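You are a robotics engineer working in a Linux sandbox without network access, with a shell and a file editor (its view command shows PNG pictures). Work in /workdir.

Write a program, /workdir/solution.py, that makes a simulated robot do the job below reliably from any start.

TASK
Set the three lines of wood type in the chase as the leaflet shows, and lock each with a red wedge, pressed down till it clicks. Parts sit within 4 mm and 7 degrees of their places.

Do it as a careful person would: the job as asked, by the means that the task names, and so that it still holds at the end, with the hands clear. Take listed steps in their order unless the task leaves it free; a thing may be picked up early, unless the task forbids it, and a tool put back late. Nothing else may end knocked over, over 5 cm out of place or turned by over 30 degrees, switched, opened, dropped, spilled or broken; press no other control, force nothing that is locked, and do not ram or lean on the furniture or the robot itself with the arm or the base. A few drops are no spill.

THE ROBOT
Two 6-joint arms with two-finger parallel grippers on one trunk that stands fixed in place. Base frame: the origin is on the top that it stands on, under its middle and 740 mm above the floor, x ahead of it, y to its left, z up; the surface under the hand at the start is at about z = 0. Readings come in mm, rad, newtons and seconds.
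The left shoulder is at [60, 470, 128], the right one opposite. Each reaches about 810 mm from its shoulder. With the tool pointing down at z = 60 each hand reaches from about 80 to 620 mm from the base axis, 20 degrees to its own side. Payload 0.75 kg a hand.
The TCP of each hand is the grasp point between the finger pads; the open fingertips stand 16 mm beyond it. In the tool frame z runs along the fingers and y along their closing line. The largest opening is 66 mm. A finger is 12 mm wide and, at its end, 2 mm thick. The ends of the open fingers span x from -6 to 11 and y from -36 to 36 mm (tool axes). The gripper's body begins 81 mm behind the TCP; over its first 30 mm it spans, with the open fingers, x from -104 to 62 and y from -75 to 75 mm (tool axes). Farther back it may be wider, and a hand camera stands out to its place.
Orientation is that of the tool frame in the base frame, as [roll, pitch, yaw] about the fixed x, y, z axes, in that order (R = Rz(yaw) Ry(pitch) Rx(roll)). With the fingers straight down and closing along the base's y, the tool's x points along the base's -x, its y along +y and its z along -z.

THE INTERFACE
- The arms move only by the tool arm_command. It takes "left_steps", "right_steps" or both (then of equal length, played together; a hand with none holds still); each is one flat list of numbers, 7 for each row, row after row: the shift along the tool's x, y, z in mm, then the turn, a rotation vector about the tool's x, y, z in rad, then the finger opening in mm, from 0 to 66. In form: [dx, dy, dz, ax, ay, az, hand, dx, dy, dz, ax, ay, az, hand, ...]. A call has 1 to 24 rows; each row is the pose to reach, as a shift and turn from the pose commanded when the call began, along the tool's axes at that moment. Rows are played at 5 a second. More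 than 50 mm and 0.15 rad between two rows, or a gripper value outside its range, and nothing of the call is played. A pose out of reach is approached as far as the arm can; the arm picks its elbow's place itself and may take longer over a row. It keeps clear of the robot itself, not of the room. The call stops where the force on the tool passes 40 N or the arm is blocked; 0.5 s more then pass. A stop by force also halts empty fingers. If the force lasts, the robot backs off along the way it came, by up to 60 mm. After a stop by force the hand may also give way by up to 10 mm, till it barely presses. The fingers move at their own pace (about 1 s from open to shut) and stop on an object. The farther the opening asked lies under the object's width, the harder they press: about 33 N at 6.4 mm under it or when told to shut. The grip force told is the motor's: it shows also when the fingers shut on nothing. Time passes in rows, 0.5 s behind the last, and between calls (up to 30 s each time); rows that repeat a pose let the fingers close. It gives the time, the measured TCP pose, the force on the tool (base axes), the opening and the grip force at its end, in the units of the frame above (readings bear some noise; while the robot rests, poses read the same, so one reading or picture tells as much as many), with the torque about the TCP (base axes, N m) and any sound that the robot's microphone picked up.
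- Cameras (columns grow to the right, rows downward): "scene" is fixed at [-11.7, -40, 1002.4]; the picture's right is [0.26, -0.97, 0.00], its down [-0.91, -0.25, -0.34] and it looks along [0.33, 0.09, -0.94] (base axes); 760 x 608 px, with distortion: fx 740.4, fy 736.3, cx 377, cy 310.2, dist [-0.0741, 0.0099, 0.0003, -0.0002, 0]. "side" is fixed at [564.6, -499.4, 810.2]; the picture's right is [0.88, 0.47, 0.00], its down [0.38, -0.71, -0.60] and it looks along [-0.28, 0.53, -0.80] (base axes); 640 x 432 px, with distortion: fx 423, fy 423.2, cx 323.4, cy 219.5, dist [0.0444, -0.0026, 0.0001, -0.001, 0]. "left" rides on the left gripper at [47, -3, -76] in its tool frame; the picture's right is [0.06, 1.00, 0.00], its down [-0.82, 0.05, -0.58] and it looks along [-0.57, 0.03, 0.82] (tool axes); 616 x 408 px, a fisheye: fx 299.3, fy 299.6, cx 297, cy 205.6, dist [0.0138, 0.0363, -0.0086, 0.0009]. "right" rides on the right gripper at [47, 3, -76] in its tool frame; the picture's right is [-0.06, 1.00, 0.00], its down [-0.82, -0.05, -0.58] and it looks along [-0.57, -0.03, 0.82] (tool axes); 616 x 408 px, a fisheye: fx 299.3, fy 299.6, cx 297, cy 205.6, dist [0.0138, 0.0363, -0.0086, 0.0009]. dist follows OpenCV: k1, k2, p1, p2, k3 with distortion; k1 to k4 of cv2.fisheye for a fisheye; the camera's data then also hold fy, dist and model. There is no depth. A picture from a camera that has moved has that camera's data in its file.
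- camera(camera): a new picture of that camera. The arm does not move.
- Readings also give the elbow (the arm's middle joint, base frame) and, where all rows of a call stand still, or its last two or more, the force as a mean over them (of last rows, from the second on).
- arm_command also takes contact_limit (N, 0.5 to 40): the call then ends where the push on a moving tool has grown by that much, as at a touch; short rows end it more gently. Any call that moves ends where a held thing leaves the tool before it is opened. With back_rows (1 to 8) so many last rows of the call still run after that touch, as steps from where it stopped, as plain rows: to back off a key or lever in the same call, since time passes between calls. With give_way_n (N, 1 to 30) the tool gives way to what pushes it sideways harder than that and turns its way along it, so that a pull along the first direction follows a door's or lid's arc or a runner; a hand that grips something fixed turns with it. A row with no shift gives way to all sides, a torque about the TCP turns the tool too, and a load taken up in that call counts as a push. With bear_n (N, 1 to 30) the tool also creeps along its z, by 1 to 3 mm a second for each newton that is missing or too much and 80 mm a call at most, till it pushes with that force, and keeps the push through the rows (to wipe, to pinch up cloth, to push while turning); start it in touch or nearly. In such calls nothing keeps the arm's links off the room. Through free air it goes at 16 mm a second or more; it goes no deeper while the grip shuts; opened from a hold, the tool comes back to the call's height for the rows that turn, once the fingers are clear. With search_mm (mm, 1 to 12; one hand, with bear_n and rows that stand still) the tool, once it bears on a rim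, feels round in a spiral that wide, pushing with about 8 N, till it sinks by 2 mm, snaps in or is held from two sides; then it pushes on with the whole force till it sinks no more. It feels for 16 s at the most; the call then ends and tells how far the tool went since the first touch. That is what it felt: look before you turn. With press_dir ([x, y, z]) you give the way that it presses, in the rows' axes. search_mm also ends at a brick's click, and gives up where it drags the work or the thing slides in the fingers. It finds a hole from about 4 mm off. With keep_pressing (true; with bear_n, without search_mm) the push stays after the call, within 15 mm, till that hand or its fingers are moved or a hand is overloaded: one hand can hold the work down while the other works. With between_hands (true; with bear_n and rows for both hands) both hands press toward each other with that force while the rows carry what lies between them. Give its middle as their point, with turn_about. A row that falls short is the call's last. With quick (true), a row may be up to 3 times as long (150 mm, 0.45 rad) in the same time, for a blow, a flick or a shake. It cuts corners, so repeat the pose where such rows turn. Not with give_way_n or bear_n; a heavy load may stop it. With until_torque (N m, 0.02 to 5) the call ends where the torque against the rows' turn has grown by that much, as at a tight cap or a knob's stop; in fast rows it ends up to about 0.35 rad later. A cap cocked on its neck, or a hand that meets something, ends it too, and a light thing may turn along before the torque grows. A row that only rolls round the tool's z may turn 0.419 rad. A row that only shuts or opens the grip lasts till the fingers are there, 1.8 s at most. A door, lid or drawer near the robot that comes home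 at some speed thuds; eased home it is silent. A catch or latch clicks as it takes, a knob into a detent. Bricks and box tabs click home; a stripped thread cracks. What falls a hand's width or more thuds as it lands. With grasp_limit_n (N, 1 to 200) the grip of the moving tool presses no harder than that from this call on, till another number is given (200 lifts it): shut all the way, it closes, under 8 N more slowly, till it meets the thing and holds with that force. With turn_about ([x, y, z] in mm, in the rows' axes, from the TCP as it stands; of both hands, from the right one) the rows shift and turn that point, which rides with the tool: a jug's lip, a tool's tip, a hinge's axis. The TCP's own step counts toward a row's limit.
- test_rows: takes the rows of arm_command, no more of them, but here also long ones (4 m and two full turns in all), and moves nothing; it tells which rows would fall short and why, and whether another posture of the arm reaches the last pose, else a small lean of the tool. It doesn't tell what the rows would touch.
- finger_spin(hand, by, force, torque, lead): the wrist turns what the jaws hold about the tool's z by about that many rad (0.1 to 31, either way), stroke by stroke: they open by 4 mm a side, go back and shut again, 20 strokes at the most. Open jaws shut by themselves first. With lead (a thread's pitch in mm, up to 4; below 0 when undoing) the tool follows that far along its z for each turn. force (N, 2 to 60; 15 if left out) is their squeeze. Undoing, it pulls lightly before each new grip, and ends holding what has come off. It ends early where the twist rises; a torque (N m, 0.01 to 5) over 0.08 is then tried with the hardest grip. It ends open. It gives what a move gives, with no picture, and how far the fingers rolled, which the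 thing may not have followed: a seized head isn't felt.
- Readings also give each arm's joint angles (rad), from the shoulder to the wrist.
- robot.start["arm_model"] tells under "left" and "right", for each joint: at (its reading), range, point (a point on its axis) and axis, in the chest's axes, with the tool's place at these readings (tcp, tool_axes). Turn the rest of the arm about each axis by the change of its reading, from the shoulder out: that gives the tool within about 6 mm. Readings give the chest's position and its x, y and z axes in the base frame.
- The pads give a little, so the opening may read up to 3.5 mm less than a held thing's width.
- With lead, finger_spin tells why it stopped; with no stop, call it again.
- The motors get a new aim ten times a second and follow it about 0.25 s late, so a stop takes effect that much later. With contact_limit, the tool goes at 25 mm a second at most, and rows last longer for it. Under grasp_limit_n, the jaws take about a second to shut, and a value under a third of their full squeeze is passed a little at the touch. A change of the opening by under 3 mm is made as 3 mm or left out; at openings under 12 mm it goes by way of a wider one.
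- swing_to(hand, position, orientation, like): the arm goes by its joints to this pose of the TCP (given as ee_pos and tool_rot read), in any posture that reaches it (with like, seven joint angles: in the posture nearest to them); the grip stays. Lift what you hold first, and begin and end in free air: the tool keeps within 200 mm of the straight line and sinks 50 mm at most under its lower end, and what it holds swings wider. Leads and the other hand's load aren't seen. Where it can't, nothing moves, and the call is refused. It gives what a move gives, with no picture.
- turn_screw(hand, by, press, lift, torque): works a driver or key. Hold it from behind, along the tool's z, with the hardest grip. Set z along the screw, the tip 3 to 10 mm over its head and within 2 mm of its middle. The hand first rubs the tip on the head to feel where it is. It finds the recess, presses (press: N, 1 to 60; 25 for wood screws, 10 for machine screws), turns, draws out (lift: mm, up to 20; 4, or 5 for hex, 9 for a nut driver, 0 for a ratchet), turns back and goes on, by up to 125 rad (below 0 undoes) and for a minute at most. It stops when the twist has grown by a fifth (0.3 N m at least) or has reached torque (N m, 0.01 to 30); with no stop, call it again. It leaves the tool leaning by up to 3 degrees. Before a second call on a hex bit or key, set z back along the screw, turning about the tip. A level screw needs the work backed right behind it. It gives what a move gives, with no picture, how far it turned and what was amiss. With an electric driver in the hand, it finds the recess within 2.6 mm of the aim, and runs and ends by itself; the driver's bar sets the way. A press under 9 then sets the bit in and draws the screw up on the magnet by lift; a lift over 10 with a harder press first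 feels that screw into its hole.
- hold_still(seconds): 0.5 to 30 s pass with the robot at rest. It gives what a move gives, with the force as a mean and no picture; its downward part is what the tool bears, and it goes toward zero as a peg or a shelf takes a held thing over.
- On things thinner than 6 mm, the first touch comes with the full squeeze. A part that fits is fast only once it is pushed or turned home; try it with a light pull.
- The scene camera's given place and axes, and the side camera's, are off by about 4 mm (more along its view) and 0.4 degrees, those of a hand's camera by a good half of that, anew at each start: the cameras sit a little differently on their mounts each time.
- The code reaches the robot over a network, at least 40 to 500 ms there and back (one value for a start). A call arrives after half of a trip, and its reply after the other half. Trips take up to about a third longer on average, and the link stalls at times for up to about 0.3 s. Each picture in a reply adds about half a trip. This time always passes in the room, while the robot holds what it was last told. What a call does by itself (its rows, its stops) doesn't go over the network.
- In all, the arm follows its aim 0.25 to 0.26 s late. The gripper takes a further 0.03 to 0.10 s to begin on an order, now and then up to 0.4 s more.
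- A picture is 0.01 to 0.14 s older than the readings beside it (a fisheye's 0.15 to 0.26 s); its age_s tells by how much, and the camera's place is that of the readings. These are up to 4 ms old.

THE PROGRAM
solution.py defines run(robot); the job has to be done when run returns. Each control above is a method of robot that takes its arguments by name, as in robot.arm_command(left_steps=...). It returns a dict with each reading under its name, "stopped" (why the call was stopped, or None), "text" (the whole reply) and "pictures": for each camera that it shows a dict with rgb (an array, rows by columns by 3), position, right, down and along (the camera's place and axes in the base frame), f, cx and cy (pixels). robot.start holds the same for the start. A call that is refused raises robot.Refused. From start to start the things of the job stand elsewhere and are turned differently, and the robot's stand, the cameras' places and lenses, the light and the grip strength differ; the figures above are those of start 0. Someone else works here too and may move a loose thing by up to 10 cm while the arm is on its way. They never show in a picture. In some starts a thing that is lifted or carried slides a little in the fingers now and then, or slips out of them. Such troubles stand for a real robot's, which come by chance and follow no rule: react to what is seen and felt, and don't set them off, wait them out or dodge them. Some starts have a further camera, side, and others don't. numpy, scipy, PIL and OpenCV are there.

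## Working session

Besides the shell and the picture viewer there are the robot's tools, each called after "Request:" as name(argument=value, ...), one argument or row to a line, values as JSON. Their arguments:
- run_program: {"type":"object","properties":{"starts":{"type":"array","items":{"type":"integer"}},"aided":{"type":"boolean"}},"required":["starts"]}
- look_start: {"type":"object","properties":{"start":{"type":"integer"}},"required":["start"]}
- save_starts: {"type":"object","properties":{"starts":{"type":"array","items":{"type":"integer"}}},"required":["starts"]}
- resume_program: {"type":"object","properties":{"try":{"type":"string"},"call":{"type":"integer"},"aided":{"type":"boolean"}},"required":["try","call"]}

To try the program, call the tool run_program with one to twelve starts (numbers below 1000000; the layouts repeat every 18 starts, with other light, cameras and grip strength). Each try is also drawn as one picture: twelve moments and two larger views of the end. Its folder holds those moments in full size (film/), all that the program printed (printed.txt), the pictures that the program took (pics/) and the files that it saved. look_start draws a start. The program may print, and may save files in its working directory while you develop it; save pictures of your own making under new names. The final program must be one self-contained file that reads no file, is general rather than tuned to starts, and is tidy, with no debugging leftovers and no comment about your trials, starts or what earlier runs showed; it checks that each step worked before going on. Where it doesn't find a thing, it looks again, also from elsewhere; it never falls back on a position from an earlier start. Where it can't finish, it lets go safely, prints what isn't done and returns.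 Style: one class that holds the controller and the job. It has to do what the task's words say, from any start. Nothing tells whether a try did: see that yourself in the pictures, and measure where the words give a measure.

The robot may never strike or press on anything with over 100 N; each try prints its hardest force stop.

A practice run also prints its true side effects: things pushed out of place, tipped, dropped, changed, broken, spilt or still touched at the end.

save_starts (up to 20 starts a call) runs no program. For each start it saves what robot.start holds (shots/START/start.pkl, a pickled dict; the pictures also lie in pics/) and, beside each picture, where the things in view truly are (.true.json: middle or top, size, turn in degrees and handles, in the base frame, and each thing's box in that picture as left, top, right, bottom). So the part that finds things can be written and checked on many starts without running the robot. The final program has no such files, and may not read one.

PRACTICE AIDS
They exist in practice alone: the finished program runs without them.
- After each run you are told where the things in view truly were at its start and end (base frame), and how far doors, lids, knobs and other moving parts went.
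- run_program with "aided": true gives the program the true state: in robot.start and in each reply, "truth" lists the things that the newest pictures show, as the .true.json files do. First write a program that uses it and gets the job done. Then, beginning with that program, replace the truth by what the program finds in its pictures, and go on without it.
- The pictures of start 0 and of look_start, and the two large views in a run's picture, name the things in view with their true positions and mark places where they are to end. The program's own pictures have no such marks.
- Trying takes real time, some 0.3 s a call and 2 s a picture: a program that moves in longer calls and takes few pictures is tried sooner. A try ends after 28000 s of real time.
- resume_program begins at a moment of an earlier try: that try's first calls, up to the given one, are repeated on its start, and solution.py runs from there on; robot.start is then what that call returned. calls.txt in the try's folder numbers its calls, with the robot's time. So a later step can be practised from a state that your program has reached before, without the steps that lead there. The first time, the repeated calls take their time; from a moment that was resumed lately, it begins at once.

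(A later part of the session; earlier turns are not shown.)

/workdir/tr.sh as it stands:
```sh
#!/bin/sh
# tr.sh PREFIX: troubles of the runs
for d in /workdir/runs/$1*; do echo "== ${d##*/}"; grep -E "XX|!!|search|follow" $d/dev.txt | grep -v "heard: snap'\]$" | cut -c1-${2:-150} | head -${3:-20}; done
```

Request:
run_program(
  starts=[128,129,140,142,149,144],
)

```text
start 128: the program ran to its end; ended at 1205 s after 543 calls; force stops 0; side effects: none; picture: runs/016_start128/film.png
truly, at the start (base frame, mm): type chase middle [311.0, 33.0, 7.0], turned 94.0 degrees; letter t block middle [421.0, -188.0, 18.0], turned -94.0 degrees; letter e block middle [422.0, 380.0, 18.0], turned -172.0 degrees; letter a block middle [319.0, -307.0, 18.0], turned -87.0 degrees; letter r block middle [368.0, 370.0, 18.0], turned -138.0 degrees; leaf ornament middle [288.0, 380.0, 18.0], turned -5.0 degrees; flower ornament middle [368.0, -222.0, 18.0], turned 66.0 degrees; letter g block middle [369.0, 202.0, 18.0], turned -162.0 degrees; letter l block middle [281.0, 265.0, 18.0], turned -90.0 degrees; letter u block middle [416.0, -129.0, 18.0], turned -90.0 degrees; letter e block middle [378.0, -287.0, 18.0], turned -53.0 degrees; letter c block middle [427.0, -298.0, 18.0], turned -81.0 degrees; letter r block middle [271.0, -136.0, 18.0], turned -83.0 degrees; letter e block middle [226.0, 159.0, 12.0], turned -116.0 degrees; letter a block middle [458.0, 260.0, 18.0], turned -47.0 degrees; letter t block middle [369.0, 271.0, 18.0], turned -88.0 degrees
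truly, at the end (base frame, mm): type chase middle [311.0, 33.0, 7.0], turned 94.0 degrees; letter t block middle [362.0, 13.0, 17.0], turned 94.0 degrees; letter e block middle [258.0, 72.0, 17.0], turned 94.0 degrees; letter a block middle [260.0, 50.0, 17.0], turned 94.0 degrees; letter r block middle [261.0, 27.0, 17.0], turned 94.0 degrees; leaf ornament middle [264.0, -6.0, 17.0], turned 94.0 degrees; flower ornament middle [307.0, 86.0, 17.0], turned -86.0 degrees; letter g block middle [309.0, 53.0, 17.0], turned 94.0 degrees; letter l block middle [311.0, 31.0, 17.0], turned 94.0 degrees; letter u block middle [313.0, 9.0, 17.0], turned 94.0 degrees; letter e block middle [364.0, -10.0, 17.0], turned 94.0 degrees; letter c block middle [356.0, 101.0, 17.0], turned 94.0 degrees; letter r block middle [358.0, 79.0, 17.0], turned 94.0 degrees; letter e block middle [358.0, 57.0, 17.0], turned 94.0 degrees; letter a block middle [360.0, 35.0, 17.0], turned 94.0 degrees; letter t block middle [256.0, 94.0, 17.0], turned 94.0 degrees
[543 1205s] END done 19 cpu 66 troubles 0

start 129: the program ran to its end; ended at 1158 s after 541 calls; force stops 0; side effects: none; picture: runs/016_start129/film.png
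truly, at the start (base frame, mm): type chase middle [393.0, -68.0, 7.0], turned -86.0 degrees; letter t block middle [434.0, -298.0, 18.0], turned -97.0 degrees; letter e block middle [437.0, 279.0, 18.0], turned -90.0 degrees; letter a block middle [410.0, -252.0, 18.0], turned 8.0 degrees; letter r block middle [392.0, 275.0, 18.0], turned 137.0 degrees; leaf ornament middle [288.0, 279.0, 18.0], turned -5.0 degrees; flower ornament middle [289.0, -269.0, 18.0], turned -56.0 degrees; letter g block middle [461.0, 229.0, 18.0], turned 132.0 degrees; letter l block middle [301.0, 229.0, 18.0], turned -119.0 degrees; letter u block middle [307.0, -424.0, 18.0], turned 30.0 degrees; letter e block middle [404.0, -462.0, 12.0], turned 92.0 degrees; letter c block middle [347.0, -354.0, 18.0], turned -83.0 degrees; letter r block middle [425.0, -354.0, 18.0], turned 178.0 degrees; letter e block middle [337.0, 100.0, 18.0], turned -153.0 degrees; letter a block middle [283.0, 172.0, 18.0], turned -82.0 degrees; letter t block middle [455.0, 182.0, 18.0], turned 99.0 degrees
truly, at the end (base frame, mm): type chase middle [393.0, -68.0, 7.0], turned -86.0 degrees; letter t block middle [447.0, -129.0, 17.0], turned -86.0 degrees; letter e block middle [346.0, -92.0, 17.0], turned -86.0 degrees; letter a block middle [443.0, -85.0, 17.0], turned -86.0 degrees; letter r block middle [347.0, -114.0, 17.0], turned -86.0 degrees; leaf ornament middle [441.0, -30.0, 17.0], turned -86.0 degrees; flower ornament middle [397.0, -121.0, 17.0], turned 94.0 degrees; letter g block middle [395.0, -88.0, 17.0], turned -86.0 degrees; letter l block middle [394.0, -66.0, 17.0], turned -86.0 degrees; letter u block middle [391.0, -44.0, 17.0], turned -86.0 degrees; letter e block middle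 [389.0, -22.0, 17.0], turned -86.0 degrees; letter c block middle [348.0, -136.0, 17.0], turned -86.0 degrees; letter r block middle [442.0, -63.0, 17.0], turned -86.0 degrees; letter e block middle [341.0, -26.0, 17.0], turned -86.0 degrees; letter a block middle [344.0, -70.0, 17.0], turned -86.0 degrees; letter t block middle [343.0, -48.0, 17.0], turned -86.0 degrees
[541 1158s] END done 19 cpu 76 troubles 0

start 140: the program ran to its end; ended at 1022 s after 529 calls; force stops 0; side effects: none; picture: runs/016_start140/film.png
truly, at the start (base frame, mm): type chase middle [338.0, -63.0, 7.0], turned 70.0 degrees; letter t block middle [299.0, -352.0, 18.0], turned 124.0 degrees; letter e block middle [457.0, 286.0, 18.0], turned 78.0 degrees; letter a block middle [395.0, -293.0, 18.0], turned 157.0 degrees; letter r block middle [364.0, 281.0, 18.0], turned -82.0 degrees; leaf ornament middle [288.0, 279.0, 18.0], turned -5.0 degrees; flower ornament middle [359.0, -356.0, 18.0], turned 9.0 degrees; letter g block middle [329.0, 143.0, 18.0], turned 34.0 degrees; letter l block middle [440.0, 220.0, 18.0], turned 151.0 degrees; letter u block middle [433.0, -239.0, 18.0], turned -94.0 degrees; letter e block middle [456.0, -299.0, 18.0], turned 44.0 degrees; letter c block middle [258.0, -417.0, 18.0], turned -2.0 degrees; letter r block middle [258.0, -224.0, 18.0], turned 162.0 degrees; letter e block middle [277.0, 91.0, 18.0], turned 81.0 degrees; letter a block middle [423.0, 123.0, 18.0], turned 104.0 degrees; letter t block middle [334.0, 93.0, 18.0], turned 23.0 degrees
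truly, at the end (base frame, mm): type chase middle [338.0, -62.0, 7.0], turned 70.0 degrees; letter t block middle [377.0, -102.0, 17.0], turned 70.0 degrees; letter e block middle [305.0, -6.0, 17.0], turned 70.0 degrees; letter a block middle [299.0, -27.0, 17.0], turned 71.0 degrees; letter r block middle [399.0, -39.0, 17.0], turned 70.0 degrees; leaf ornament middle [280.0, -79.0, 17.0], turned 71.0 degrees; flower ornament middle [357.0, -13.0, 17.0], turned 70.0 degrees; letter g block middle [345.0, -44.0, 17.0], turned 70.0 degrees; letter l block middle [337.0, -64.0, 17.0], turned 70.0 degrees; letter u block middle [330.0, -85.0, 17.0], turned 70.0 degrees; letter e block middle [391.0, -60.0, 17.0], turned 70.0 degrees; letter c block middle [406.0, -19.0, 17.0], turned 70.0 degrees; letter r block middle [291.0, -48.0, 17.0], turned 71.0 degrees; letter e block middle [370.0, -122.0, 17.0], turned 70.0 degrees; letter a block middle [384.0, -81.0, 17.0], turned 70.0 degrees; letter t block middle [313.0, 14.0, 17.0], turned 70.0 degrees
[529 1022s] END done 19 cpu 69 troubles 0

start 142: the program ran to its end; ended at 990 s after 511 calls; force stops 0; side effects: none; picture: runs/016_start142/film.png
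truly, at the start (base frame, mm): type chase middle [263.0, 36.0, 7.0], turned -78.0 degrees; letter t block middle [359.0, -316.0, 18.0], turned 69.0 degrees; letter e block middle [374.0, 267.0, 18.0], turned -88.0 degrees; letter a block middle [292.0, -302.0, 18.0], turned 76.0 degrees; letter r block middle [499.0, 325.0, 12.0], turned 178.0 degrees; leaf ornament middle [288.0, 380.0, 18.0], turned -5.0 degrees; flower ornament middle [359.0, -255.0, 18.0], turned 9.0 degrees; letter g block middle [368.0, 360.0, 18.0], turned 88.0 degrees; letter l block middle [290.0, 285.0, 18.0], turned 95.0 degrees; letter u block middle [409.0, -126.0, 18.0], turned 133.0 degrees; letter e block middle [368.0, -204.0, 18.0], turned 146.0 degrees; letter c block middle [301.0, -230.0, 18.0], turned -6.0 degrees; letter r block middle [267.0, -168.0, 18.0], turned 12.0 degrees; letter e block middle [363.0, 211.0, 18.0], turned -99.0 degrees; letter a block middle [431.0, 267.0, 18.0], turned -99.0 degrees; letter t block middle [317.0, 206.0, 18.0], turned 91.0 degrees
truly, at the end (base frame, mm): type chase middle [263.0, 36.0, 7.0], turned -78.0 degrees; letter t block middle [324.0, -16.0, 17.0], turned -78.0 degrees; letter e block middle [254.0, 82.0, 17.0], turned -78.0 degrees; letter a block middle [215.0, 28.0, 17.0], turned -78.0 degrees; letter r block middle [224.0, -15.0, 17.0], turned -78.0 degrees; leaf ornament middle [305.0, 81.0, 17.0], turned -78.0 degrees; flower ornament middle [273.0, -16.0, 17.0], turned -78.0 degrees; letter g block middle [268.0, 17.0, 17.0], turned -78.0 degrees; letter l block middle [263.0, 39.0, 17.0], turned -78.0 degrees; letter u block middle [258.0, 60.0, 17.0], turned -78.0 degrees; letter e block middle [320.0, 5.0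, 17.0], turned -78.0 degrees; letter c block middle [228.0, -36.0, 17.0], turned -78.0 degrees; letter r block middle [311.0, 48.0, 17.0], turned -78.0 degrees; letter e block middle [206.0, 71.0, 17.0], turned -78.0 degrees; letter a block middle [315.0, 27.0, 17.0], turned -78.0 degrees; letter t block middle [210.0, 50.0, 17.0], turned -78.0 degrees
[511 990s] END done 19 cpu 59 troubles 0

start 149: the program ran to its end; ended at 2311 s after 899 calls; force stops 0; side effects: none; picture: runs/016_start149/film.png
truly, at the start (base frame, mm): type chase middle [364.0, -56.0, 7.0], turned 176.0 degrees; letter t block middle [373.0, -283.0, 18.0], turned -75.0 degrees; letter e block middle [461.0, 251.0, 18.0], turned 70.0 degrees; letter a block middle [304.0, -342.0, 18.0], turned 148.0 degrees; letter r block middle [299.0, 221.0, 18.0], turned -42.0 degrees; leaf ornament middle [288.0, 280.0, 18.0], turned -5.0 degrees; flower ornament middle [289.0, -294.0, 18.0], turned -1.0 degrees; letter g block middle [384.0, 180.0, 18.0], turned -69.0 degrees; letter l block middle [328.0, 167.0, 18.0], turned -142.0 degrees; letter u block middle [433.0, -239.0, 18.0], turned -93.0 degrees; letter e block middle [300.0, -411.0, 18.0], turned 168.0 degrees; letter c block middle [432.0, -351.0, 18.0], turned -118.0 degrees; letter r block middle [303.0, -239.0, 18.0], turned 170.0 degrees; letter e block middle [261.0, 92.0, 18.0], turned 163.0 degrees; letter a block middle [431.0, 167.0, 18.0], turned -99.0 degrees; letter t block middle [303.0, 112.0, 18.0], turned -90.0 degrees
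truly, at the end (base frame, mm): type chase middle [296.0, -34.0, 7.0], turned 176.0 degrees; letter t block middle [229.0, -80.0, 17.0], turned 176.0 degrees; letter e block middle [279.0, 17.0, 17.0], turned 176.0 degrees; letter a block middle [273.0, -83.0, 17.0], turned 176.0 degrees; letter r block middle [257.0, 18.0, 17.0], turned 176.0 degrees; leaf ornament middle [328.0, -87.0, 17.0], turned 176.0 degrees; flower ornament middle [243.0, -31.0, 17.0], turned -4.0 degrees; letter g block middle [276.0, -33.0, 17.0], turned 176.0 degrees; letter l block middle [298.0, -35.0, 17.0], turned 176.0 degrees; letter u block middle [320.0, -36.0, 17.0], turned 176.0 degrees; letter e block middle [342.0, -37.0, 17.0], turned 176.0 degrees; letter c block middle [235.0, 19.0, 17.0], turned 176.0 degrees; letter r block middle [295.0, -84.0, 17.0], turned 176.0 degrees; letter e block middle [346.0, 12.0, 17.0], turned 176.0 degrees; letter a block middle [301.0, 15.0, 17.0], turned 176.0 degrees; letter t block middle [323.0, 13.0, 17.0], turned 176.0 degrees
[899 2311s] END done 19 cpu 206 troubles 24

start 144: the program ran to its end; ended at 1322 s after 604 calls; force stops 0; side effects: none; picture: runs/016_start144/film.png
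truly, at the start (base frame, mm): type chase middle [276.0, 37.0, 7.0], turned 164.0 degrees; letter t block middle [456.0, -178.0, 18.0], turned -80.0 degrees; letter e block middle [414.0, 253.0, 18.0], turned 174.0 degrees; letter a block middle [294.0, -324.0, 18.0], turned 56.0 degrees; letter r block middle [425.0, 329.0, 18.0], turned -155.0 degrees; leaf ornament middle [303.0, 314.0, 18.0], turned 90.0 degrees; flower ornament middle [317.0, -216.0, 18.0], turned -174.0 degrees; letter g block middle [361.0, 224.0, 18.0], turned 120.0 degrees; letter l block middle [510.0, 321.0, 12.0], turned 173.0 degrees; letter u block middle [277.0, -140.0, 18.0], turned 159.0 degrees; letter e block middle [415.0, -250.0, 18.0], turned -5.0 degrees; letter c block middle [434.0, -309.0, 18.0], turned -84.0 degrees; letter r block middle [388.0, -191.0, 18.0], turned -178.0 degrees; letter e block middle [299.0, 203.0, 18.0], turned 171.0 degrees; letter a block middle [456.0, 265.0, 18.0], turned 108.0 degrees; letter t block middle [356.0, 266.0, 18.0], turned -89.0 degrees
truly, at the end (base frame, mm): type chase middle [276.0, 37.0, 7.0], turned 164.0 degrees; letter t block middle [312.0, 77.0, 17.0], turned 165.0 degrees; letter e block middle [222.0, 0.0, 17.0], turned 164.0 degrees; letter a block middle [291.0, 84.0, 17.0], turned 165.0 degrees; letter r block middle [248.0, 96.0, 17.0], turned 165.0 degrees; leaf ornament middle [297.0, -21.0, 17.0], turned 165.0 degrees; flower ornament middle [225.0, 51.0, 17.0], turned 164.0 degrees; letter g block middle [257.0, 43.0, 17.0], turned 164.0 degrees; letter l block middle [278.0, 37.0, 17.0], turned 165.0 degrees; letter u block middle [299.0, 31.0, 17.0], turned 165.0 degrees; letter e block middle [270.0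, 90.0, 17.0], turned 165.0 degrees; letter c block middle [227.0, 101.0, 17.0], turned 164.0 degrees; letter r block middle [264.0, -12.0, 17.0], turned 164.0 degrees; letter e block middle [322.0, 23.0, 17.0], turned 165.0 degrees; letter a block middle [243.0, -6.0, 17.0], turned 164.0 degrees; letter t block middle [201.0, 7.0, 17.0], turned 164.0 degrees
[604 1322s] END done 19 cpu 77 troubles 0
```

```bash
cd /workdir && ls && wc -l parts/*.py src.py && ls runs | tail -12 && ./tr.sh 016_start149 200 40
```

```text
__pycache__
ba0.py
ba1.py
cal.py
cal2.py
ce.py
ce2.py
chase0.py
chase1.py
ck.py
ck2.py
dbg.py
devlib.py
ed.py
f0.py
f1.py
fake.py
fr.py
fr2.py
fr3.py
gd.py
gd2.py
gh.py
gl.py
gl2.py
gl3.py
glyph.py
ident.py
ident2.py
kin.py
lf.py
lm.py
mk.sh
mont.py
ov.py
parts
pics
pics.py
plot.py
pnp.py
rc.py
rc2.py
replay.py
res.sh
runs
shots
show.sh
solution.py
src.py
start0
t1.py
t10.py
t11.py
t12.py
t13.py
t14.py
t15.py
t16.py
t17.py
t2.py
t3.py
t4.py
t5.py
t6.py
t7.py
t8.py
t9.py
tmp
tr.sh
vis.py
w0.py
w1.py
w2.py
w3.py
w4.py
   578 parts/a_head.py
  1186 parts/b_class.py
    97 parts/z_dev.py
  1764 src.py
  3625 total
015_start124
015_start125
015_start126
015_start127
015_start130
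015_start131
016_start128
016_start129
016_start140
016_start142
016_start144
016_start149
== 016_start149
[89 231s]   follow_chase
[162 391s]   follow_chase
[170 412s]    XX insert the left arm does not reach far enough for the leaf
[205 491s]   follow_chase
[227 542s]   follow_chase
[272 645s]   follow_chase
[337 786s]   follow_chase
[430 989s]    XX inspect a wedge could not be made out
[472 1103s]    XX pick the wedge is not where it was
[505 1195s]    XX pick the wedge is not where it was
[508 1206s]    XX inspect a wedge could not be made out
[539 1294s]   follow_chase
[578 1354s]    XX advance the wedge did not come to sit in its place
[585 1374s]   follow_chase
[629 1474s]    XX inspect a wedge could not be made out
[651 1544s]    XX inspect a wedge could not be made out
[656 1560s]    XX inspect a wedge could not be made out
[674 1615s]    XX inspect a wedge could not be made out
[679 1632s]    XX inspect a wedge could not be made out
[698 1692s]    XX inspect a wedge could not be made out
[703 1709s]    XX inspect a wedge could not be made out
[725 1779s]    XX inspect a wedge could not be made out
[730 1796s]    XX inspect a wedge could not be made out
[752 1867s]    XX inspect a wedge could not be made out
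[757 1883s]    XX inspect a wedge could not be made out
[776 1943s]    XX inspect a wedge could not be made out
[781 1960s]    XX inspect a wedge could not be made out
[803 2030s]    XX inspect a wedge could not be made out
[808 2046s]    XX inspect a wedge could not be made out
[830 2117s]    XX inspect a wedge could not be made out
[835 2134s]    XX inspect a wedge could not be made out
[850 2179s]   follow_chase
[859 2208s]    XX follow_chase the chase is not where it was
[875 2250s]   follow_chase
```

```bash
cd /workdir && cat parts/a_head.py
```

```text
"""Sets three lines of wood type in a chase and locks each line with a wedge.

One Kalman filter holds the errors of the arms and cameras and the pose of every part. Each picture
updates it from the letter faces, the chase's edges, the wedges' outlines and the fingertips.
Lengths are in mm, angles in rad, and poses are 4 x 4 matrices.
"""
import itertools
from types import SimpleNamespace as Record

import cv2
import numpy as np
from numpy.linalg import inv, norm
from scipy.linalg import block_diag
from scipy.ndimage import gaussian_filter1d
from scipy.optimize import least_squares
from scipy.spatial.transform import Rotation

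X, Y, Z = 0, 1, 2
EYE = np.eye(4)

# The leaflet: each line from the closed end of its channel to the red end.
LINES = (("T", "E", "A", "R", "leaf"), ("flower", "G", "L", "U", "E"), ("C", "R", "E", "A", "T", "E"))
GLYPHS = ("T", "E", "A", "R", "G", "L", "U", "C", "F", "P", "leaf", "flower")
FACE, RELIEF = 10.75, 1.5       # the raised letter: its mean height over the block's middle, and its depth
WEDGE = (16.0, 29.5, 20.5)
WEDGE_TIP, WEDGE_TAPER = 9.1, 7.6

# The chase. Its x axis points from the red end to the closed end.
PITCH, HALF_WIDTH, HALF_LENGTH, FLOOR, WALL, RED_FROM = 49.3, 15.74, 75.08, 5.0, 14.0, -59.1
OUTER, OUTER_TOP, CHAMFER = (87.0, 77.0), 12.0, (1.6, 2.0)
BOARD = 6.0                     # thickness of the boards that the parts lie on
SKYLINE = 30.0                  # height of the tallest part
LEAFLET_FOOT, LEAFLET_SLOPE, LEAFLET_HALF = 500.0, 0.72, 235.0
TABLE_HALF = 590.0              # a wall may stand just beyond

# The robot.
UPPER_ARM, FOREARM, HAND = 305.94, 300.0, 200.0
JOINT_LOW = np.array([-1.31, -1.45, 0.33, -2.7, 0.35, -2.8])
JOINT_HIGH = np.array([1.31, 1.33, 2.75, 2.7, 2.1, 2.8])
TIP, PAD, WIDE = 16.0, 3.0, 66.0
TIP_CORNERS = np.array(list(itertools.product((-2.0, 8.0), (-22.0, 22.0), (TIP,))))
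BODY_LOW, BODY_HIGH = np.array([-104.0, -75, -160]), np.array([62.0, 75, -81])
BODY_CORNERS = np.array(list(itertools.product(*zip(BODY_LOW, BODY_HIGH)))
                        + list(itertools.product((-45, 45), (-45, 45), (-240,))))

# Colour contrasts on which edges are looked for.
BRIGHT_FLOOR, OUTSIDE, RED_FLOOR, RED_TINT, RED_AMOUNT, NOT_FINGER = range(6)


# ---------------------------------------------------------------------------------------- geometry

def pose(turn, place):
    result = np.eye(4)
    result[:3, :3], result[:3, 3] = turn, place
    return result


def shift(x, y, z):
    return pose(EYE[:3, :3], (x, y, z))


def spin(axis, angle):
    i, j = (axis + 1) % 3, (axis + 2) % 3
    result = np.eye(4)
    result[i, i] = result[j, j] = np.cos(angle)
    result[j, i], result[i, j] = np.sin(angle), -np.sin(angle)
    return result


def flat(x, y, z, yaw):
    return shift(x, y, z) @ spin(Z, yaw)


def nudge(twist):
    """The pose for a shift and a rotation vector."""
    return pose(cv2.Rodrigues(np.array(twist[3:], float))[0], twist[:3])


def twist_of(frame):
    return np.r_[frame[:3, 3], Rotation.from_matrix(frame[:3, :3]).as_rotvec()]


def apply(frame, points):
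    return np.asarray(points, float) @ frame[:3, :3].T + frame[:3, 3]


def adjoint(frame):
    result = np.zeros((6, 6))
    result[:3, :3] = result[3:, 3:] = frame[:3, :3]
    result[:3, 3:] = np.cross(frame[:3, 3], frame[:3, :3].T).T
    return result


def unit(vectors):
    return vectors / (norm(vectors, axis=-1, keepdims=True) + 1e-12)


def raised(frame, height):
    return shift(0, 0, height) @ frame


def heading(frame):
    """The yaw of a part, taken from its y axis, or from its x axis where the y axis is upright."""
    if abs(frame[Z, Y]) > 0.8:
        return np.arctan2(frame[Y, X], frame[X, X])
    return np.arctan2(-frame[X, Y], frame[Y, Y])


def squared(frame):
    """The turn by right angles that is nearest to that of a pose."""
    return pose(max(Rotation.create_group("O").as_matrix(), key=lambda turn: (turn * frame[:3, :3]).sum()), (0, 0, 0))


def size_of(kind):
    return np.array(WEDGE if kind == "wedge" else (22.0 if len(kind) == 1 else 44.0, 30.0, 23.0))


def corners_of(kind):
    if kind != "wedge":
        return np.array(list(itertools.product((-0.5, 0.5), repeat=3))) * size_of(kind)
    thick, long, high = np.array(WEDGE) / 2
    profile = ((thick, high), (thick, WEDGE_TAPER - high), (WEDGE_TIP / 2, -high))
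    return np.array([(side * x, y, z) for side in (-1, 1) for y in (-long, long) for x, z in profile])


def width_in(grip, kind):
    """How wide a part is between the fingers; grip is the tool's pose on it."""
    return round(abs(grip[:3, Y]) @ size_of(kind) + 0.1)


def underside(kind, frame):
    return apply(frame, corners_of(kind))[:, Z].min()


def resting(kind, frame, level):
    """The pose moved up or down till the part stands on that level."""
    return raised(frame, level - underside(kind, frame))


# ---------------------------------------------------------------------------------------- the arms

def forward(q):
    """The tool's pose from the shoulder."""
    wrist = spin(Z, q[0]) @ spin(Y, q[1]) @ shift(0, 0, UPPER_ARM) @ spin(Y, q[2]) @ shift(0, 0, FOREARM)
    return wrist @ spin(Z, q[3]) @ spin(Y, q[4]) @ spin(Z, q[5]) @ shift(0, 0, HAND)


def inverse(tool, least_bend=0.0):
    """The joint angles for a pose; one that is too far is approached with the elbow at least_bend."""
    x, y, z = tool[:3, 3] - HAND * tool[:3, Z]
    cosine = (x * x + y * y + z * z - UPPER_ARM ** 2 - FOREARM ** 2) / (2 * UPPER_ARM * FOREARM)
    bend = max(np.arccos(np.clip(cosine, -1, 1)), least_bend)
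    swing = np.arctan2(y, x)
    lift = np.arctan2(np.hypot(x, y), z) - np.arctan2(FOREARM * np.sin(bend), UPPER_ARM + FOREARM * np.cos(bend))
    rest = (spin(Z, swing) @ spin(Y, lift + bend)).T @ tool
    return np.array([swing, lift, bend, np.arctan2(rest[1, 2], rest[0, 2]),
                     np.arccos(np.clip(rest[2, 2], -1, 1)), np.arctan2(rest[2, 1], -rest[2, 0])])


def levers(q):
    """How far the upper arm, the forearm and the hand each stand out sideways, in metres."""
    return np.array([UPPER_ARM * np.sin(q[1]), FOREARM * np.sin(q[1] + q[2]),
                     HAND * np.sin(q[1] + q[2] + q[4]) * np.cos(q[3])]) / 1000


def joint_errors(q):
    """The matrix that maps 6 offsets, 6 gains and 3 sags under gravity to the joints' true errors."""
    sag = np.zeros((6, 3))
    sag[[4, 2, 1], [0, 1, 2]] = np.cumsum(levers(q)[::-1] * (2.9, 15.7, 26.5))
    return np.c_[np.eye(6), np.diag(q - (0, 0.6, 1.1, 0, 1.4, 0)), sag]


def friction(q):
    """Middle and half width of the band in which a joint's command lies without moving the joint."""
    upper, fore, hand = levers(q)
    load = upper + 0.45 * fore - 0.3
    return (np.array([0, -4.5 - 47 * load, 7.5 - 42.6 * fore, 0, -4.7 * hand, 0]) / 1000,
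            np.array([2.6, max(19 + 40 * load, 8), 7.1, 1.9, 2.8, 3.1]) / 1000)


def hand_depth(points, opening):
    """How deep points in the tool frame lie in the fingers or the gripper's body; below 0 outside."""
    x, y, back = points[:, X], abs(points[:, Y]) - opening / 2, TIP - points[:, Z]
    finger = np.min([back, 100 - back, y, 1.8 + 0.45 * back - y, x + 2 + 0.37 * back, 8 + 0.2 * back - x], axis=0)
    return np.maximum(finger, np.minimum(points - BODY_LOW, BODY_HIGH - points).min(axis=1))


def room_depth(tool, q, leaflet_y):
    """How far the gripper's body or the upper arm reaches into the table, the leaflet, the mast or the sides."""
    x, y, z = apply(tool, BODY_CORNERS).T
    table = np.where(abs(y) > 450, 45, BOARD + 6) - z
    leaflet = np.minimum((x - LEAFLET_FOOT - LEAFLET_SLOPE * z) * 0.8, LEAFLET_HALF - abs(y - leaflet_y))
    mast = apply(inv(tool), [(0, 0, height) for height in range(0, 420, 30)])
    beside_mast = norm(mast - np.clip(mast, BODY_LOW - (0, 0, 80), BODY_HIGH + (0, 0, 40)), axis=1)
    elbow_out = UPPER_ARM * np.sin(0.2 - q[1]) * abs(np.sin(q[0]))
    return max(table.max(), leaflet.max(), 60 - beside_mast.min(), abs(y).max() - TABLE_HALF, elbow_out - 75)


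# ---------------------------------------------------------------------------------------- pictures

def make_view(picture):
    image = np.asarray(picture["rgb"], np.float32)
    focal, centre = np.array([picture["f"], picture.get("fy", picture["f"])]), (picture["cx"], picture["cy"])
    axes = Rotation.from_matrix(np.array([picture["right"], picture["down"], picture["along"]]).T)
    red, green, blue = np.moveaxis(image, -1, 0)
    view = Record(image=image, wood=0.65 * np.log(red + 10) + 2 * (red - blue) / (red + blue + 20),
                  focal=focal, centre=np.array(centre),
                  dist=np.array(picture.get("dist", np.zeros(5)), float), fisheye=picture.get("model") == "fisheye",
                  stated=pose(axes.as_matrix(), picture["position"]), blind=np.zeros(image.shape[:2], np.uint8))
    if view.fisheye:
        rows, columns = np.indices(view.blind.shape)
        view.blind[np.hypot(columns - centre[0], rows - centre[1]) > 1.1 * focal[0]] = 1
    return view


def project(view, frame, points):
    """The pixels of points that are given in a frame whose pose is seen from the camera."""
    points, k = apply(frame, points), view.dist
    if view.fisheye:
        radius = np.hypot(points[..., 0], points[..., 1]) + 1e-9
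        angle = np.minimum(np.arctan2(radius, points[..., 2]), 1.5)
        bent = angle * np.polyval([k[3], k[2], k[1], k[0], 1], angle ** 2)
        return points[..., :2] * (bent / radius)[..., None] * view.focal + view.centre
    x, y = points[..., 0] / points[..., 2], points[..., 1] / points[..., 2]
    square = x * x + y * y
    gain = np.polyval([k[4], k[1], k[0], 1], square)
    return np.stack([x * gain + 2 * k[2] * x * y + k[3] * (square + 2 * x * x),
                     y * gain + k[2] * (square + 2 * y * y) + 2 * k[3] * x * y], -1) * view.focal + view.centre


def unproject(view, camera, pixels, height):
    """The points at that height which the pixels show."""
    lens = np.array([[view.focal[0], 0, view.centre[0]], [0, view.focal[1], view.centre[1]], [0, 0, 1]])
    undistort = cv2.fisheye.undistortPoints if view.fisheye else cv2.undistortPoints
    rays = undistort(np.array(pixels, float).reshape(-1, 1, 2), lens, view.dist)[:, 0]
    rays = np.c_[rays, np.ones(len(rays))] @ camera[:3, :3].T
    return camera[:3, 3] + rays * ((height - camera[Z, 3]) / np.minimum(rays[:, Z], -1e-3))[:, None]


def sample(image, pixels):
    grid = pixels.reshape(len(pixels), -1, 2).astype(np.float32)
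    values = cv2.remap(image, grid, None, cv2.INTER_LINEAR, borderMode=cv2.BORDER_REPLICATE)
    return values.reshape(pixels.shape[:-1] + image.shape[2:])


def is_blind(view, pixels):
    grid = pixels.reshape(len(pixels), -1, 2).astype(np.float32)
    return cv2.remap(view.blind, grid, None, cv2.INTER_NEAREST, borderValue=1).reshape(pixels.shape[:-1]) > 0


def raster(width, height, density):
    """Points of a rectangle in the xy plane, row by row, as in a picture taken from above."""
    x, y = np.meshgrid((np.arange(round(width * density)) + 0.5) / density - width / 2,
                       height / 2 - (np.arange(round(height * density)) + 0.5) / density)
    return np.stack([x, y, 0 * x], -1)


def pixels_per_mm(view, frame):
    pixels = project(view, frame, [(0, 0, 0), (1, 0, 0), (0, 1, 0)])
    return np.sqrt(abs(np.linalg.det(pixels[1:] - pixels[0])))


def contrasts(colours):
    red, green, blue = np.moveaxis(colours, -1, 0)
    total = red + green + blue
    return np.stack([0.3 * green + 0.7 * blue, 1.8 * green - 0.8 * red, red - green,
                     200 * (red - 2 * green + blue) / (total + 20), red - 2 * green + blue, 40 * np.log(total + 30)])


def find_edges(view, frame, edges, reach):
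    """Looks across model edges for a rise in contrast. Gives which are in view, which found, where, and normals."""
    points, along, rising, contrast = edges[:, :3], edges[:, 3:6], edges[:, 6:9], edges[:, 9].astype(int)
    pixels = project(view, frame, points)
    tangents = unit(project(view, frame, points + along) - pixels)
    normals = tangents[:, ::-1] * (1, -1)
    normals *= np.sign(((project(view, frame, points + rising) - pixels) * normals).sum(1))[:, None]
    steps = np.arange(-reach - 2, reach + 2.1, 0.5)
    across = pixels[:, None] + steps[:, None] * normals[:, None]
    strips = across[:, None] + np.arange(-2, 3)[:, None, None] * tangents[:, None, None]
    rows = np.arange(len(edges))
    all_slopes = 2 * gaussian_filter1d(contrasts(sample(view.image, strips).mean(1)), 1.5, axis=2, order=1)
    slopes = all_slopes[contrast, rows]
    best = slopes[:, 4:-4].argmax(1) + 4
    if contrast[0] == RED_TINT:     # the tint picks the edge, but is biased to its darker side
        slopes = all_slopes[RED_AMOUNT]
        best = np.where(abs(steps - steps[best, None]) <= 1.5, slopes, -np.inf).argmax(1)
    before, peak, after = (slopes[rows, best + step] for step in (-1, 0, 1))
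    offsets = steps[best] + 0.25 * (before - after) / np.minimum(before - 2 * peak + after, -1e-6)
    in_view = (contrast == NOT_FINGER) | ~is_blind(view, across).any(1)
    found = in_view & (peak >= before) & (peak >= after) & (peak > 2.5)
    return in_view, found, pixels + offsets[:, None] * normals, normals


def edge_rows(start, end, count, rising, contrast):
    start, end = np.array(start, float), np.array(end, float)
    return [np.r_[start + (end - start) * share, unit(end - start), rising, contrast]
            for share in (np.arange(count) + 0.5) / count]


def chase_edges(eye):
    """The chase's edges that show steeply enough from a point in its frame."""
    def rim(axis, at, side, top):
        profile = ((at, FLOOR), (at, top - CHAMFER[1]), (at + side * CHAMFER[0], top))
        return min(profile, key=lambda p: side * (p[0] - eye[axis]) / (eye[Z] - p[1]))

    rows = []
    for line, side in itertools.product((-1, 0, 1), (-1, 1)):
        middle = line * PITCH
        y, z = rim(Y, middle + side * HALF_WIDTH, side, OUTER_TOP if line == side else WALL)
        rows += edge_rows((-55, y, z), (68, y, z), 20, (0, -side, 0), BRIGHT_FLOOR)
        x, z = rim(X, side * HALF_LENGTH, side, OUTER_TOP)
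        rows += edge_rows((x, middle - 10, z), (x, middle + 10, z), 6, (-side, 0, 0),
                          BRIGHT_FLOOR if side > 0 else RED_FLOOR)
        rows += edge_rows((RED_FROM, middle, FLOOR), (RED_FROM, middle + side * 10, FLOOR), 3, (1, 0, 0), BRIGHT_FLOOR)
    for side in (-1, 1):
        x, y = side * np.array(OUTER)
        z = 0 if side * eye[Y] > OUTER[Y] else OUTER_TOP
        rows += edge_rows((-82, y, z), (82, y, z), 21, (0, side, 0), OUTSIDE)
        z = 0 if side * eye[X] > OUTER[X] else OUTER_TOP
        rows += edge_rows((x, -72, z), (x, 72, z), 21, (side, 0, 0), OUTSIDE)
    rows = np.array(rows)
    return rows[unit(eye - rows[:, :3])[:, Z] > 0.55]


def finger_edges(opening):
    rows = []
    for side in (-1, 1):
        def at(x, y, z):
            return x, side * (opening / 2 + y), z
        rows += edge_rows(at(-0.5, -0.05, TIP), at(6.5, -0.05, TIP), 4, (0, -side, 0), NOT_FINGER)
        rows += edge_rows(at(-2.7, 0.17, 13.8), at(-15.09, 3.63, -20), 8, (0, -side, 0), NOT_FINGER)
        rows += edge_rows(at(8.2, 2.33, 14.8), at(11.9, 10.7, -4), 8, (1, 0, 0), NOT_FINGER)
    return np.array(rows)


def mask_fingers(view, tool, opening):
    outline = np.array([(8, 0, TIP), (8, 1.8, TIP), (18, 24.5, -35), (20, 140, -35), (-90, 140, -70),
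                        (-90, 14, -70), (-33, 8.5, -70), (-2, 0, TIP), (8, 0, TIP)]) + (0, opening / 2, 0)
    outline = np.concatenate([np.linspace(a, b, 8) for a, b in zip(outline, outline[1:])])
    mask = np.zeros_like(view.blind)
    for side in (-1, 1):
        cv2.fillPoly(mask, [project(view, tool, outline * (1, side, 1)).round().astype(np.int32)], 1)
    view.blind |= cv2.dilate(mask, np.ones((5, 5), np.uint8))


def silhouette(view, frame, corners):
    """The corners that bound a convex part in the picture, in turn, and their pixels."""
    pixels = project(view, frame, corners)
    order = cv2.convexHull(pixels.astype(np.float32), returnPoints=False)[:, 0]
    return corners[order], pixels[order]


def wedge_edges(view, frame):
    corners, pixels = silhouette(view, frame, corners_of("wedge"))
    rows = []
    for i in range(len(corners)):
        start, end = corners[i - 1], corners[i]
        length = norm(pixels[i] - pixels[i - 1])
        if length > 8:
            trim = (end - start) * 2 / length
            rows += edge_rows(start + trim, end - trim, int(length / 6), -unit(start + end), RED_TINT)
    return np.array(rows).reshape(-1, 10)


def red_outlines(view):
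    """The outlines of the red patches in a picture, without the pixels next to the fingers or the border."""
    colours = cv2.GaussianBlur(view.image, (0, 0), 0.7)
    red, green, blue = np.moveaxis(colours, -1, 0)
    core = (red > 1.9 * green) & (red > 45) & (green - blue < 0.15 * red)
    mask = ((contrasts(colours)[RED_TINT] > 32) & (view.blind == 0)).astype(np.uint8)
    mask = cv2.morphologyEx(mask, cv2.MORPH_OPEN, np.ones((3, 3), np.uint8))
    near_blind = cv2.dilate(view.blind, np.ones((5, 5), np.uint8), borderValue=1) > 0
    outlines = []
    for contour in cv2.findContours(mask, cv2.RETR_EXTERNAL, cv2.CHAIN_APPROX_NONE)[0]:
        inside = cv2.drawContours(np.zeros_like(mask), [contour], 0, 1, -1) > 0
        pixels = contour[:, 0]
        free = ~near_blind[pixels[:, 1], pixels[:, 0]]
        if inside.sum() > 60 and core[inside].mean() > 0.4 and free.mean() > 0.8:
            outlines.append(Record(pixels=pixels[free][::2].astype(float), area=inside.sum(),
                                   middle=np.argwhere(inside).mean(0)[::-1]))
    return outlines


def outline_misfit(view, frame, pixels):
    """How far each pixel lies outside the silhouette of a wedge."""
    hull = silhouette(view, frame, corners_of("wedge"))[1]
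    normals = unit(hull - np.roll(hull, 1, 0))[:, ::-1] * (1, -1)
    return ((pixels[:, None] - hull) * normals).sum(2).max(1) + 0.5


def shading_misfit(view, frame):
    """How much the light changes across the long faces of a wedge, where the model has no crease."""
    profile, eye, total = corners_of("wedge")[[0, 1, 2, 8, 7, 6]] * (1, 0, 1), inv(frame)[:3, 3], 0
    for start, end in zip(profile, np.roll(profile, 1, 0)):
        along = unit(end - start)
        if np.cross(along, (0, 1, 0)) @ unit(eye - start) > 0.45:
            points = np.linspace(start + 2.2 * along, end - 2.2 * along, 10)[:, None]
            colours = sample(view.image, project(view, frame, points + np.linspace((0, -10, 0), (0, 10, 0), 12)))
            total += np.ptp(np.log(colours.sum(2).mean(1) + 20))
    return total


def fit_wedge(sightings, middle, yaw, levels):
    """Tries each way that a wedge can rest against its pictures. Gives misfit and pose, the best first."""
    def misfit(values, rest):
        frame = flat(*values[:4]) @ rest
        slips = values[4:].reshape(-1, 2)
        parts = [outline_misfit(view, inv(camera) @ frame, pixels + slip)
                 for (view, camera, pixels), slip in zip(sightings, slips)]
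        return np.concatenate(parts + [slips.ravel(), [3 * (values[2] - np.mean(levels)) / np.ptp(levels)]])

    fits = []
    for turn, roll in ((0, 0), (0, 1), (2, 1), (0, 2), (1, 0), (1, 1), (3, 1)):
        rest = resting("wedge", spin(Y, roll * np.pi / 2), 0)
        start = np.r_[middle[:2], np.mean(levels), yaw + turn * np.pi / 2, np.zeros(2 * len(sightings))]
        fit = least_squares(misfit, start, args=(rest,), loss="soft_l1", x_scale="jac", max_nfev=10)
        frame = flat(*fit.x[:4]) @ rest
        shading = np.mean([shading_misfit(view, inv(camera) @ frame) for view, camera, _ in sightings])
        fits.append((fit.cost / len(fit.fun) + 0.7 * shading, frame))
    return sorted(fits, key=lambda fit: fit[0])


def draw_glyph(kind, density=8):
    """The raised face of a block, seen from above and so mirrored, as 1 on 0."""
    def arc(x, y, rx, ry, start, end):
        angles = np.radians(np.linspace(start, end, 24))
        return list(zip(x + rx * np.cos(angles), y + ry * np.sin(angles)))

    def fill(points, value=1):
        pixels = np.array(points) * (density, -density) + np.array(image.shape[::-1]) / 2 - 0.5
        cv2.fillPoly(image, [(pixels * 16).round().astype(np.int32)], value, 8, 4)

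    def stroke(points, width, value=1):
        points = np.array(points, float)
        side = unit(np.gradient(points, axis=0))[:, ::-1] * (width / 2, -width / 2)
        fill(np.r_[points + side, (points - side)[::-1]], value)

    image = np.zeros((30 * density, int(size_of(kind)[X]) * density), np.uint8)
    stem, bar = [(6, -12), (6, 12)], [(-5.5, 0), (8, 0)]
    head, foot = [(-8, 10), (8, 10)], [(-8, -10), (8, -10)]
    bowl = [(8, 10)] + arc(-0.5, 4.5, 5.5, 5.5, 90, 270) + [(8, -1)]
    letters = {"T": [head, [(0, -12), (0, 12)]], "E": [stem, head, bar, foot], "F": [stem, head, bar],
               "L": [stem, foot], "P": [stem, bowl], "R": [stem, bowl, [(-0.5, -1), (-6, -12)]],
               "A": [[(-6, -12), (-0.5, 12)], [(6, -12), (0.5, 12)], [(-4, -4.5), (4, -4.5)]],
               "U": [[(-6, 12)] + arc(0, -4, 6, 6, 180, 360) + [(6, 12)]], "C": [arc(0, 0, 6.3, 10, 145, -145)],
               "G": [arc(0, 0, 6.3, 10, 145, -175), [(-8.2, -1.5), (0.6, -1.5)]]}
    if kind == "leaf":
        share = np.linspace(0, 0.999, 40)
        rim = np.c_[33 * share - 19.3, 10.2 * np.sin(np.pi * share ** 1.15) ** 0.72]
        fill(np.r_[rim, rim[::-1] * (1, -1)])
        stroke([(13, 0), (19, 0)], 2)
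    elif kind == "flower":
        for x in (-10, 10):
            for angle in np.arange(6) * np.pi / 3:
                fill(arc(x + 5.6 * np.sin(angle), 5.6 * np.cos(angle), 3.3, 3.3, 0, 360))
            fill(arc(x, 0, 5, 5, 0, 360))
            fill(arc(x, 0, 2.4, 2.4, 0, 360), 0)
    else:
        for points in letters[kind]:
            stroke(points, 4.2)
    return image.astype(np.float32)


def glyph_template(kind, density, blur, parallax=(0, 0)):
    """How dark a face looks; parallax is how far its top seems shifted, which bares the letter's walls."""
    face = FACES[kind]
    layers = [cv2.warpAffine(face, np.float32([[1, 0, 8 * share * parallax[X]], [0, 1, -8 * share * parallax[Y]]]),
                             face.shape[::-1]) for share in (1, 0, -1)]
    dark = 1.3 * np.max(layers, axis=0) - 0.3 * layers[0]
    return cv2.resize(cv2.GaussianBlur(dark, (0, 0), 8 * blur), None, fx=density / 8, fy=density / 8,
                      interpolation=cv2.INTER_AREA)


FACES = {kind: draw_glyph(kind) for kind in GLYPHS}
COARSE_FACES = {kind: -glyph_template(kind, 1, 0.7)[1:-1, 1:-1] for kind in GLYPHS}


def search_glyphs(view, face, kinds, reach, angles):
    """Matches the faces of these kinds round a pose. Gives score, kind and pose of each, the best first."""
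    span = int(max(size_of(kind)[X] for kind in kinds))
    grid = raster(span - 2 + 2 * reach, 28 + 2 * reach, 1)
    best = {kind: (-1.0, kind, face) for kind in kinds}
    for angle in angles:
        turned = face @ spin(Z, angle)
        patch = sample(view.wood, project(view, turned, grid))
        for kind in kinds:
            trim = (span - int(size_of(kind)[X])) // 2
            scores = cv2.matchTemplate(patch[:, trim:patch.shape[1] - trim], COARSE_FACES[kind], cv2.TM_CCOEFF_NORMED)
            _, score, _, (column, row) = cv2.minMaxLoc(scores)
            if score > best[kind][0]:
                best[kind] = score, kind, turned @ shift(column - reach, reach - row, 0)
    return sorted(best.values(), key=lambda match: -match[0])


def align_glyph(view, face, kind):
    """Warps a face onto the picture. Gives the score, four marks on it, their pixels and their weights."""
    width = size_of(kind)[X]
    grid = raster(width, 30, 2)
    eye, scale = inv(face)[:3, 3], pixels_per_mm(view, face)
    parallax = -RELIEF / 2 * eye[:2] / eye[Z]
    used = (abs(grid[..., :2] + parallax) < (width / 2 - 1, 14)).all(-1)
    open_view = used & ~is_blind(view, project(view, face, grid))
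    used = open_view if open_view.sum() > 0.7 * used.sum() else used
    template = glyph_template(kind, 2, np.hypot(1 / scale, 0.3), parallax)
    dy, dx = np.gradient(template, -0.5, 0.5)
    dxx, dyy = np.gradient(dx, 0.5, axis=1)[used], np.gradient(dy, -0.5, axis=0)[used]
    grid, ink, dx, dy = grid[used], template[used], dx[used], dy[used]
    x, y = grid[:, X], grid[:, Y]
    shading = np.c_[0 * x + 1, x, y, x * x, x * y, y * y]
    basis = np.c_[dx, dx * x, dx * y, dy, dy * x, dy * y, ink, ink * x, ink * y, dxx, dyy, np.hypot(dx, dy), shading]
    solver = inv(basis.T @ basis + np.diag(np.r_[0, 100, 100, 0, 100, 100, np.zeros(12)])) @ basis.T
    warped = face.copy()
    for _ in range(6):
        seen = sample(view.wood, project(view, warped, grid))
        weights = solver @ seen
        contrast = max(-weights[6], 0.05)
        step = np.clip(weights[:6] / contrast, *np.outer((-1, 1), (1.5, 0.08, 0.08) * 2)).reshape(2, 3)
        warped[:, [3, X, Y]] += warped[:, :2] @ step
    stretch = np.linalg.svd((inv(face) @ warped)[:2, :2], compute_uv=False)
    evened = np.c_[seen, ink] - shading[:, :3] @ np.linalg.lstsq(shading[:, :3], np.c_[seen, ink], rcond=None)[0]
    score = -np.corrcoef(evened.T)[0, 1] if abs(stretch - 1).max() < 0.22 and contrast > 0.2 else 0.0
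    marks = np.array([(8.0, 0, 0), (-8, 0, 0), (0, 8, 0), (0, -8, 0)])
    pixels = project(view, warped, marks)
    to_plane = inv(np.c_[pixels[0] - pixels[1], pixels[2] - pixels[3]] / 16)
    to_warp = np.einsum("im,ak->aimk", np.linalg.pinv(np.c_[np.ones(4), marks[:, :2]]), to_plane).reshape(6, 8)
    noise = np.std(seen - basis @ weights) / contrast * np.hypot(5, 6 / scale) + 0.05
    spread = noise ** 2 * (solver @ solver.T)[:6, :6] + np.diag(np.square((0.15, 0.04, 0.01, 0.15, 0.01, 0.04)))
    return Record(score=score, points=marks + (0, 0, FACE), pixels=pixels,
                  weights=inv(np.linalg.cholesky(spread)) @ to_warp)


def dark_spots(view, eye, height):
    """Places at that height where something dark lies on wood."""
    grid = raster(*[2.8 * (eye[Z, 3] - height)] * 2, 0.5) + (*eye[:2, 3], height)
    pixels = project(view, inv(eye), grid)
    colours = sample(view.image, pixels)
    ground = cv2.morphologyEx(colours, cv2.MORPH_CLOSE, np.ones((11, 11), np.uint8))
    wood = (colours[..., 0] > 1.05 * colours[..., 1]) & (colours[..., 0] > 1.25 * colours[..., 2])
    dark = (colours[..., 0] < 0.65 * ground[..., 0]) & ~is_blind(view, pixels)
    ink, around = (cv2.GaussianBlur(mask.astype(np.float32), (0, 0), 3) for mask in (dark, wood & ~dark))
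    peaks = (ink == cv2.dilate(ink, np.ones((7, 7), np.uint8))) & (ink > 0.16) & (around > 0.06)
    return grid[peaks][np.argsort(-ink[peaks])]


def read_block(view, face, reach, least=0.6):
    """Tells which face lies within reach of that pose before the camera: its kind and pose, or None."""
    matches = search_glyphs(view, face, GLYPHS, reach, np.arange(36) * np.pi / 18)[:3]
    matches = [(align_glyph(view, face, kind).score, kind, face) for score, kind, face in matches if score > least]
    score, kind, face = max(matches, key=lambda match: match[0], default=(0, None, None))
    return (kind, face) if score > 0.84 else None


def search_chase(view, plane, reach, angles):
    """Matches the chase's pattern of red and brown round a pose. Gives the score and the pose."""
    x, y, _ = np.moveaxis(raster(168, 148, 0.25), -1, 0)
    channel = abs((y + PITCH / 2) % PITCH - PITCH / 2) < HALF_WIDTH
    inside = (abs(x) < HALF_LENGTH) & (abs(y) < PITCH + HALF_WIDTH)
    pattern = cv2.GaussianBlur(np.float32(inside * np.where(channel, x < RED_FROM, 0.45)), (0, 0), 0.7)
    red, green, blue = np.moveaxis(cv2.GaussianBlur(view.image, (0, 0), 1.5), -1, 0)
    redness = (red - green) / (red + green + blue + 30) * (view.blind == 0)
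    grid, best = raster(168 + 2 * reach, 148 + 2 * reach, 0.25), (-1.0, plane)
    for angle in angles:
        turned = plane @ spin(Z, angle)
        scores = cv2.matchTemplate(sample(redness, project(view, turned, grid)), pattern, cv2.TM_CCOEFF_NORMED)
        _, score, _, (column, row) = cv2.minMaxLoc(scores)
        if score > best[0]:
            best = score, turned @ shift(4 * column - reach, reach - 4 * row, 0)
    return best



def search_leaflet(view, camera):
    """The y of the leaflet's middle: that of the stretch of its slope which shows the most print."""
    y, z = np.meshgrid(np.arange(-440.0, 440, 2), np.arange(30.0, 130, 2))
    pixels = project(view, inv(camera), np.stack([LEAFLET_FOOT + 12 + LEAFLET_SLOPE * z, y, z], -1))
    light = np.log(sample(view.image, pixels).sum(2) + 30)
    detail = abs(cv2.GaussianBlur(light, (0, 0), 0.7) - cv2.GaussianBlur(light, (0, 0), 3))
    return y[0, np.convolve(np.minimum(detail, 0.1).mean(0), np.ones(205), "same").argmax()]
```

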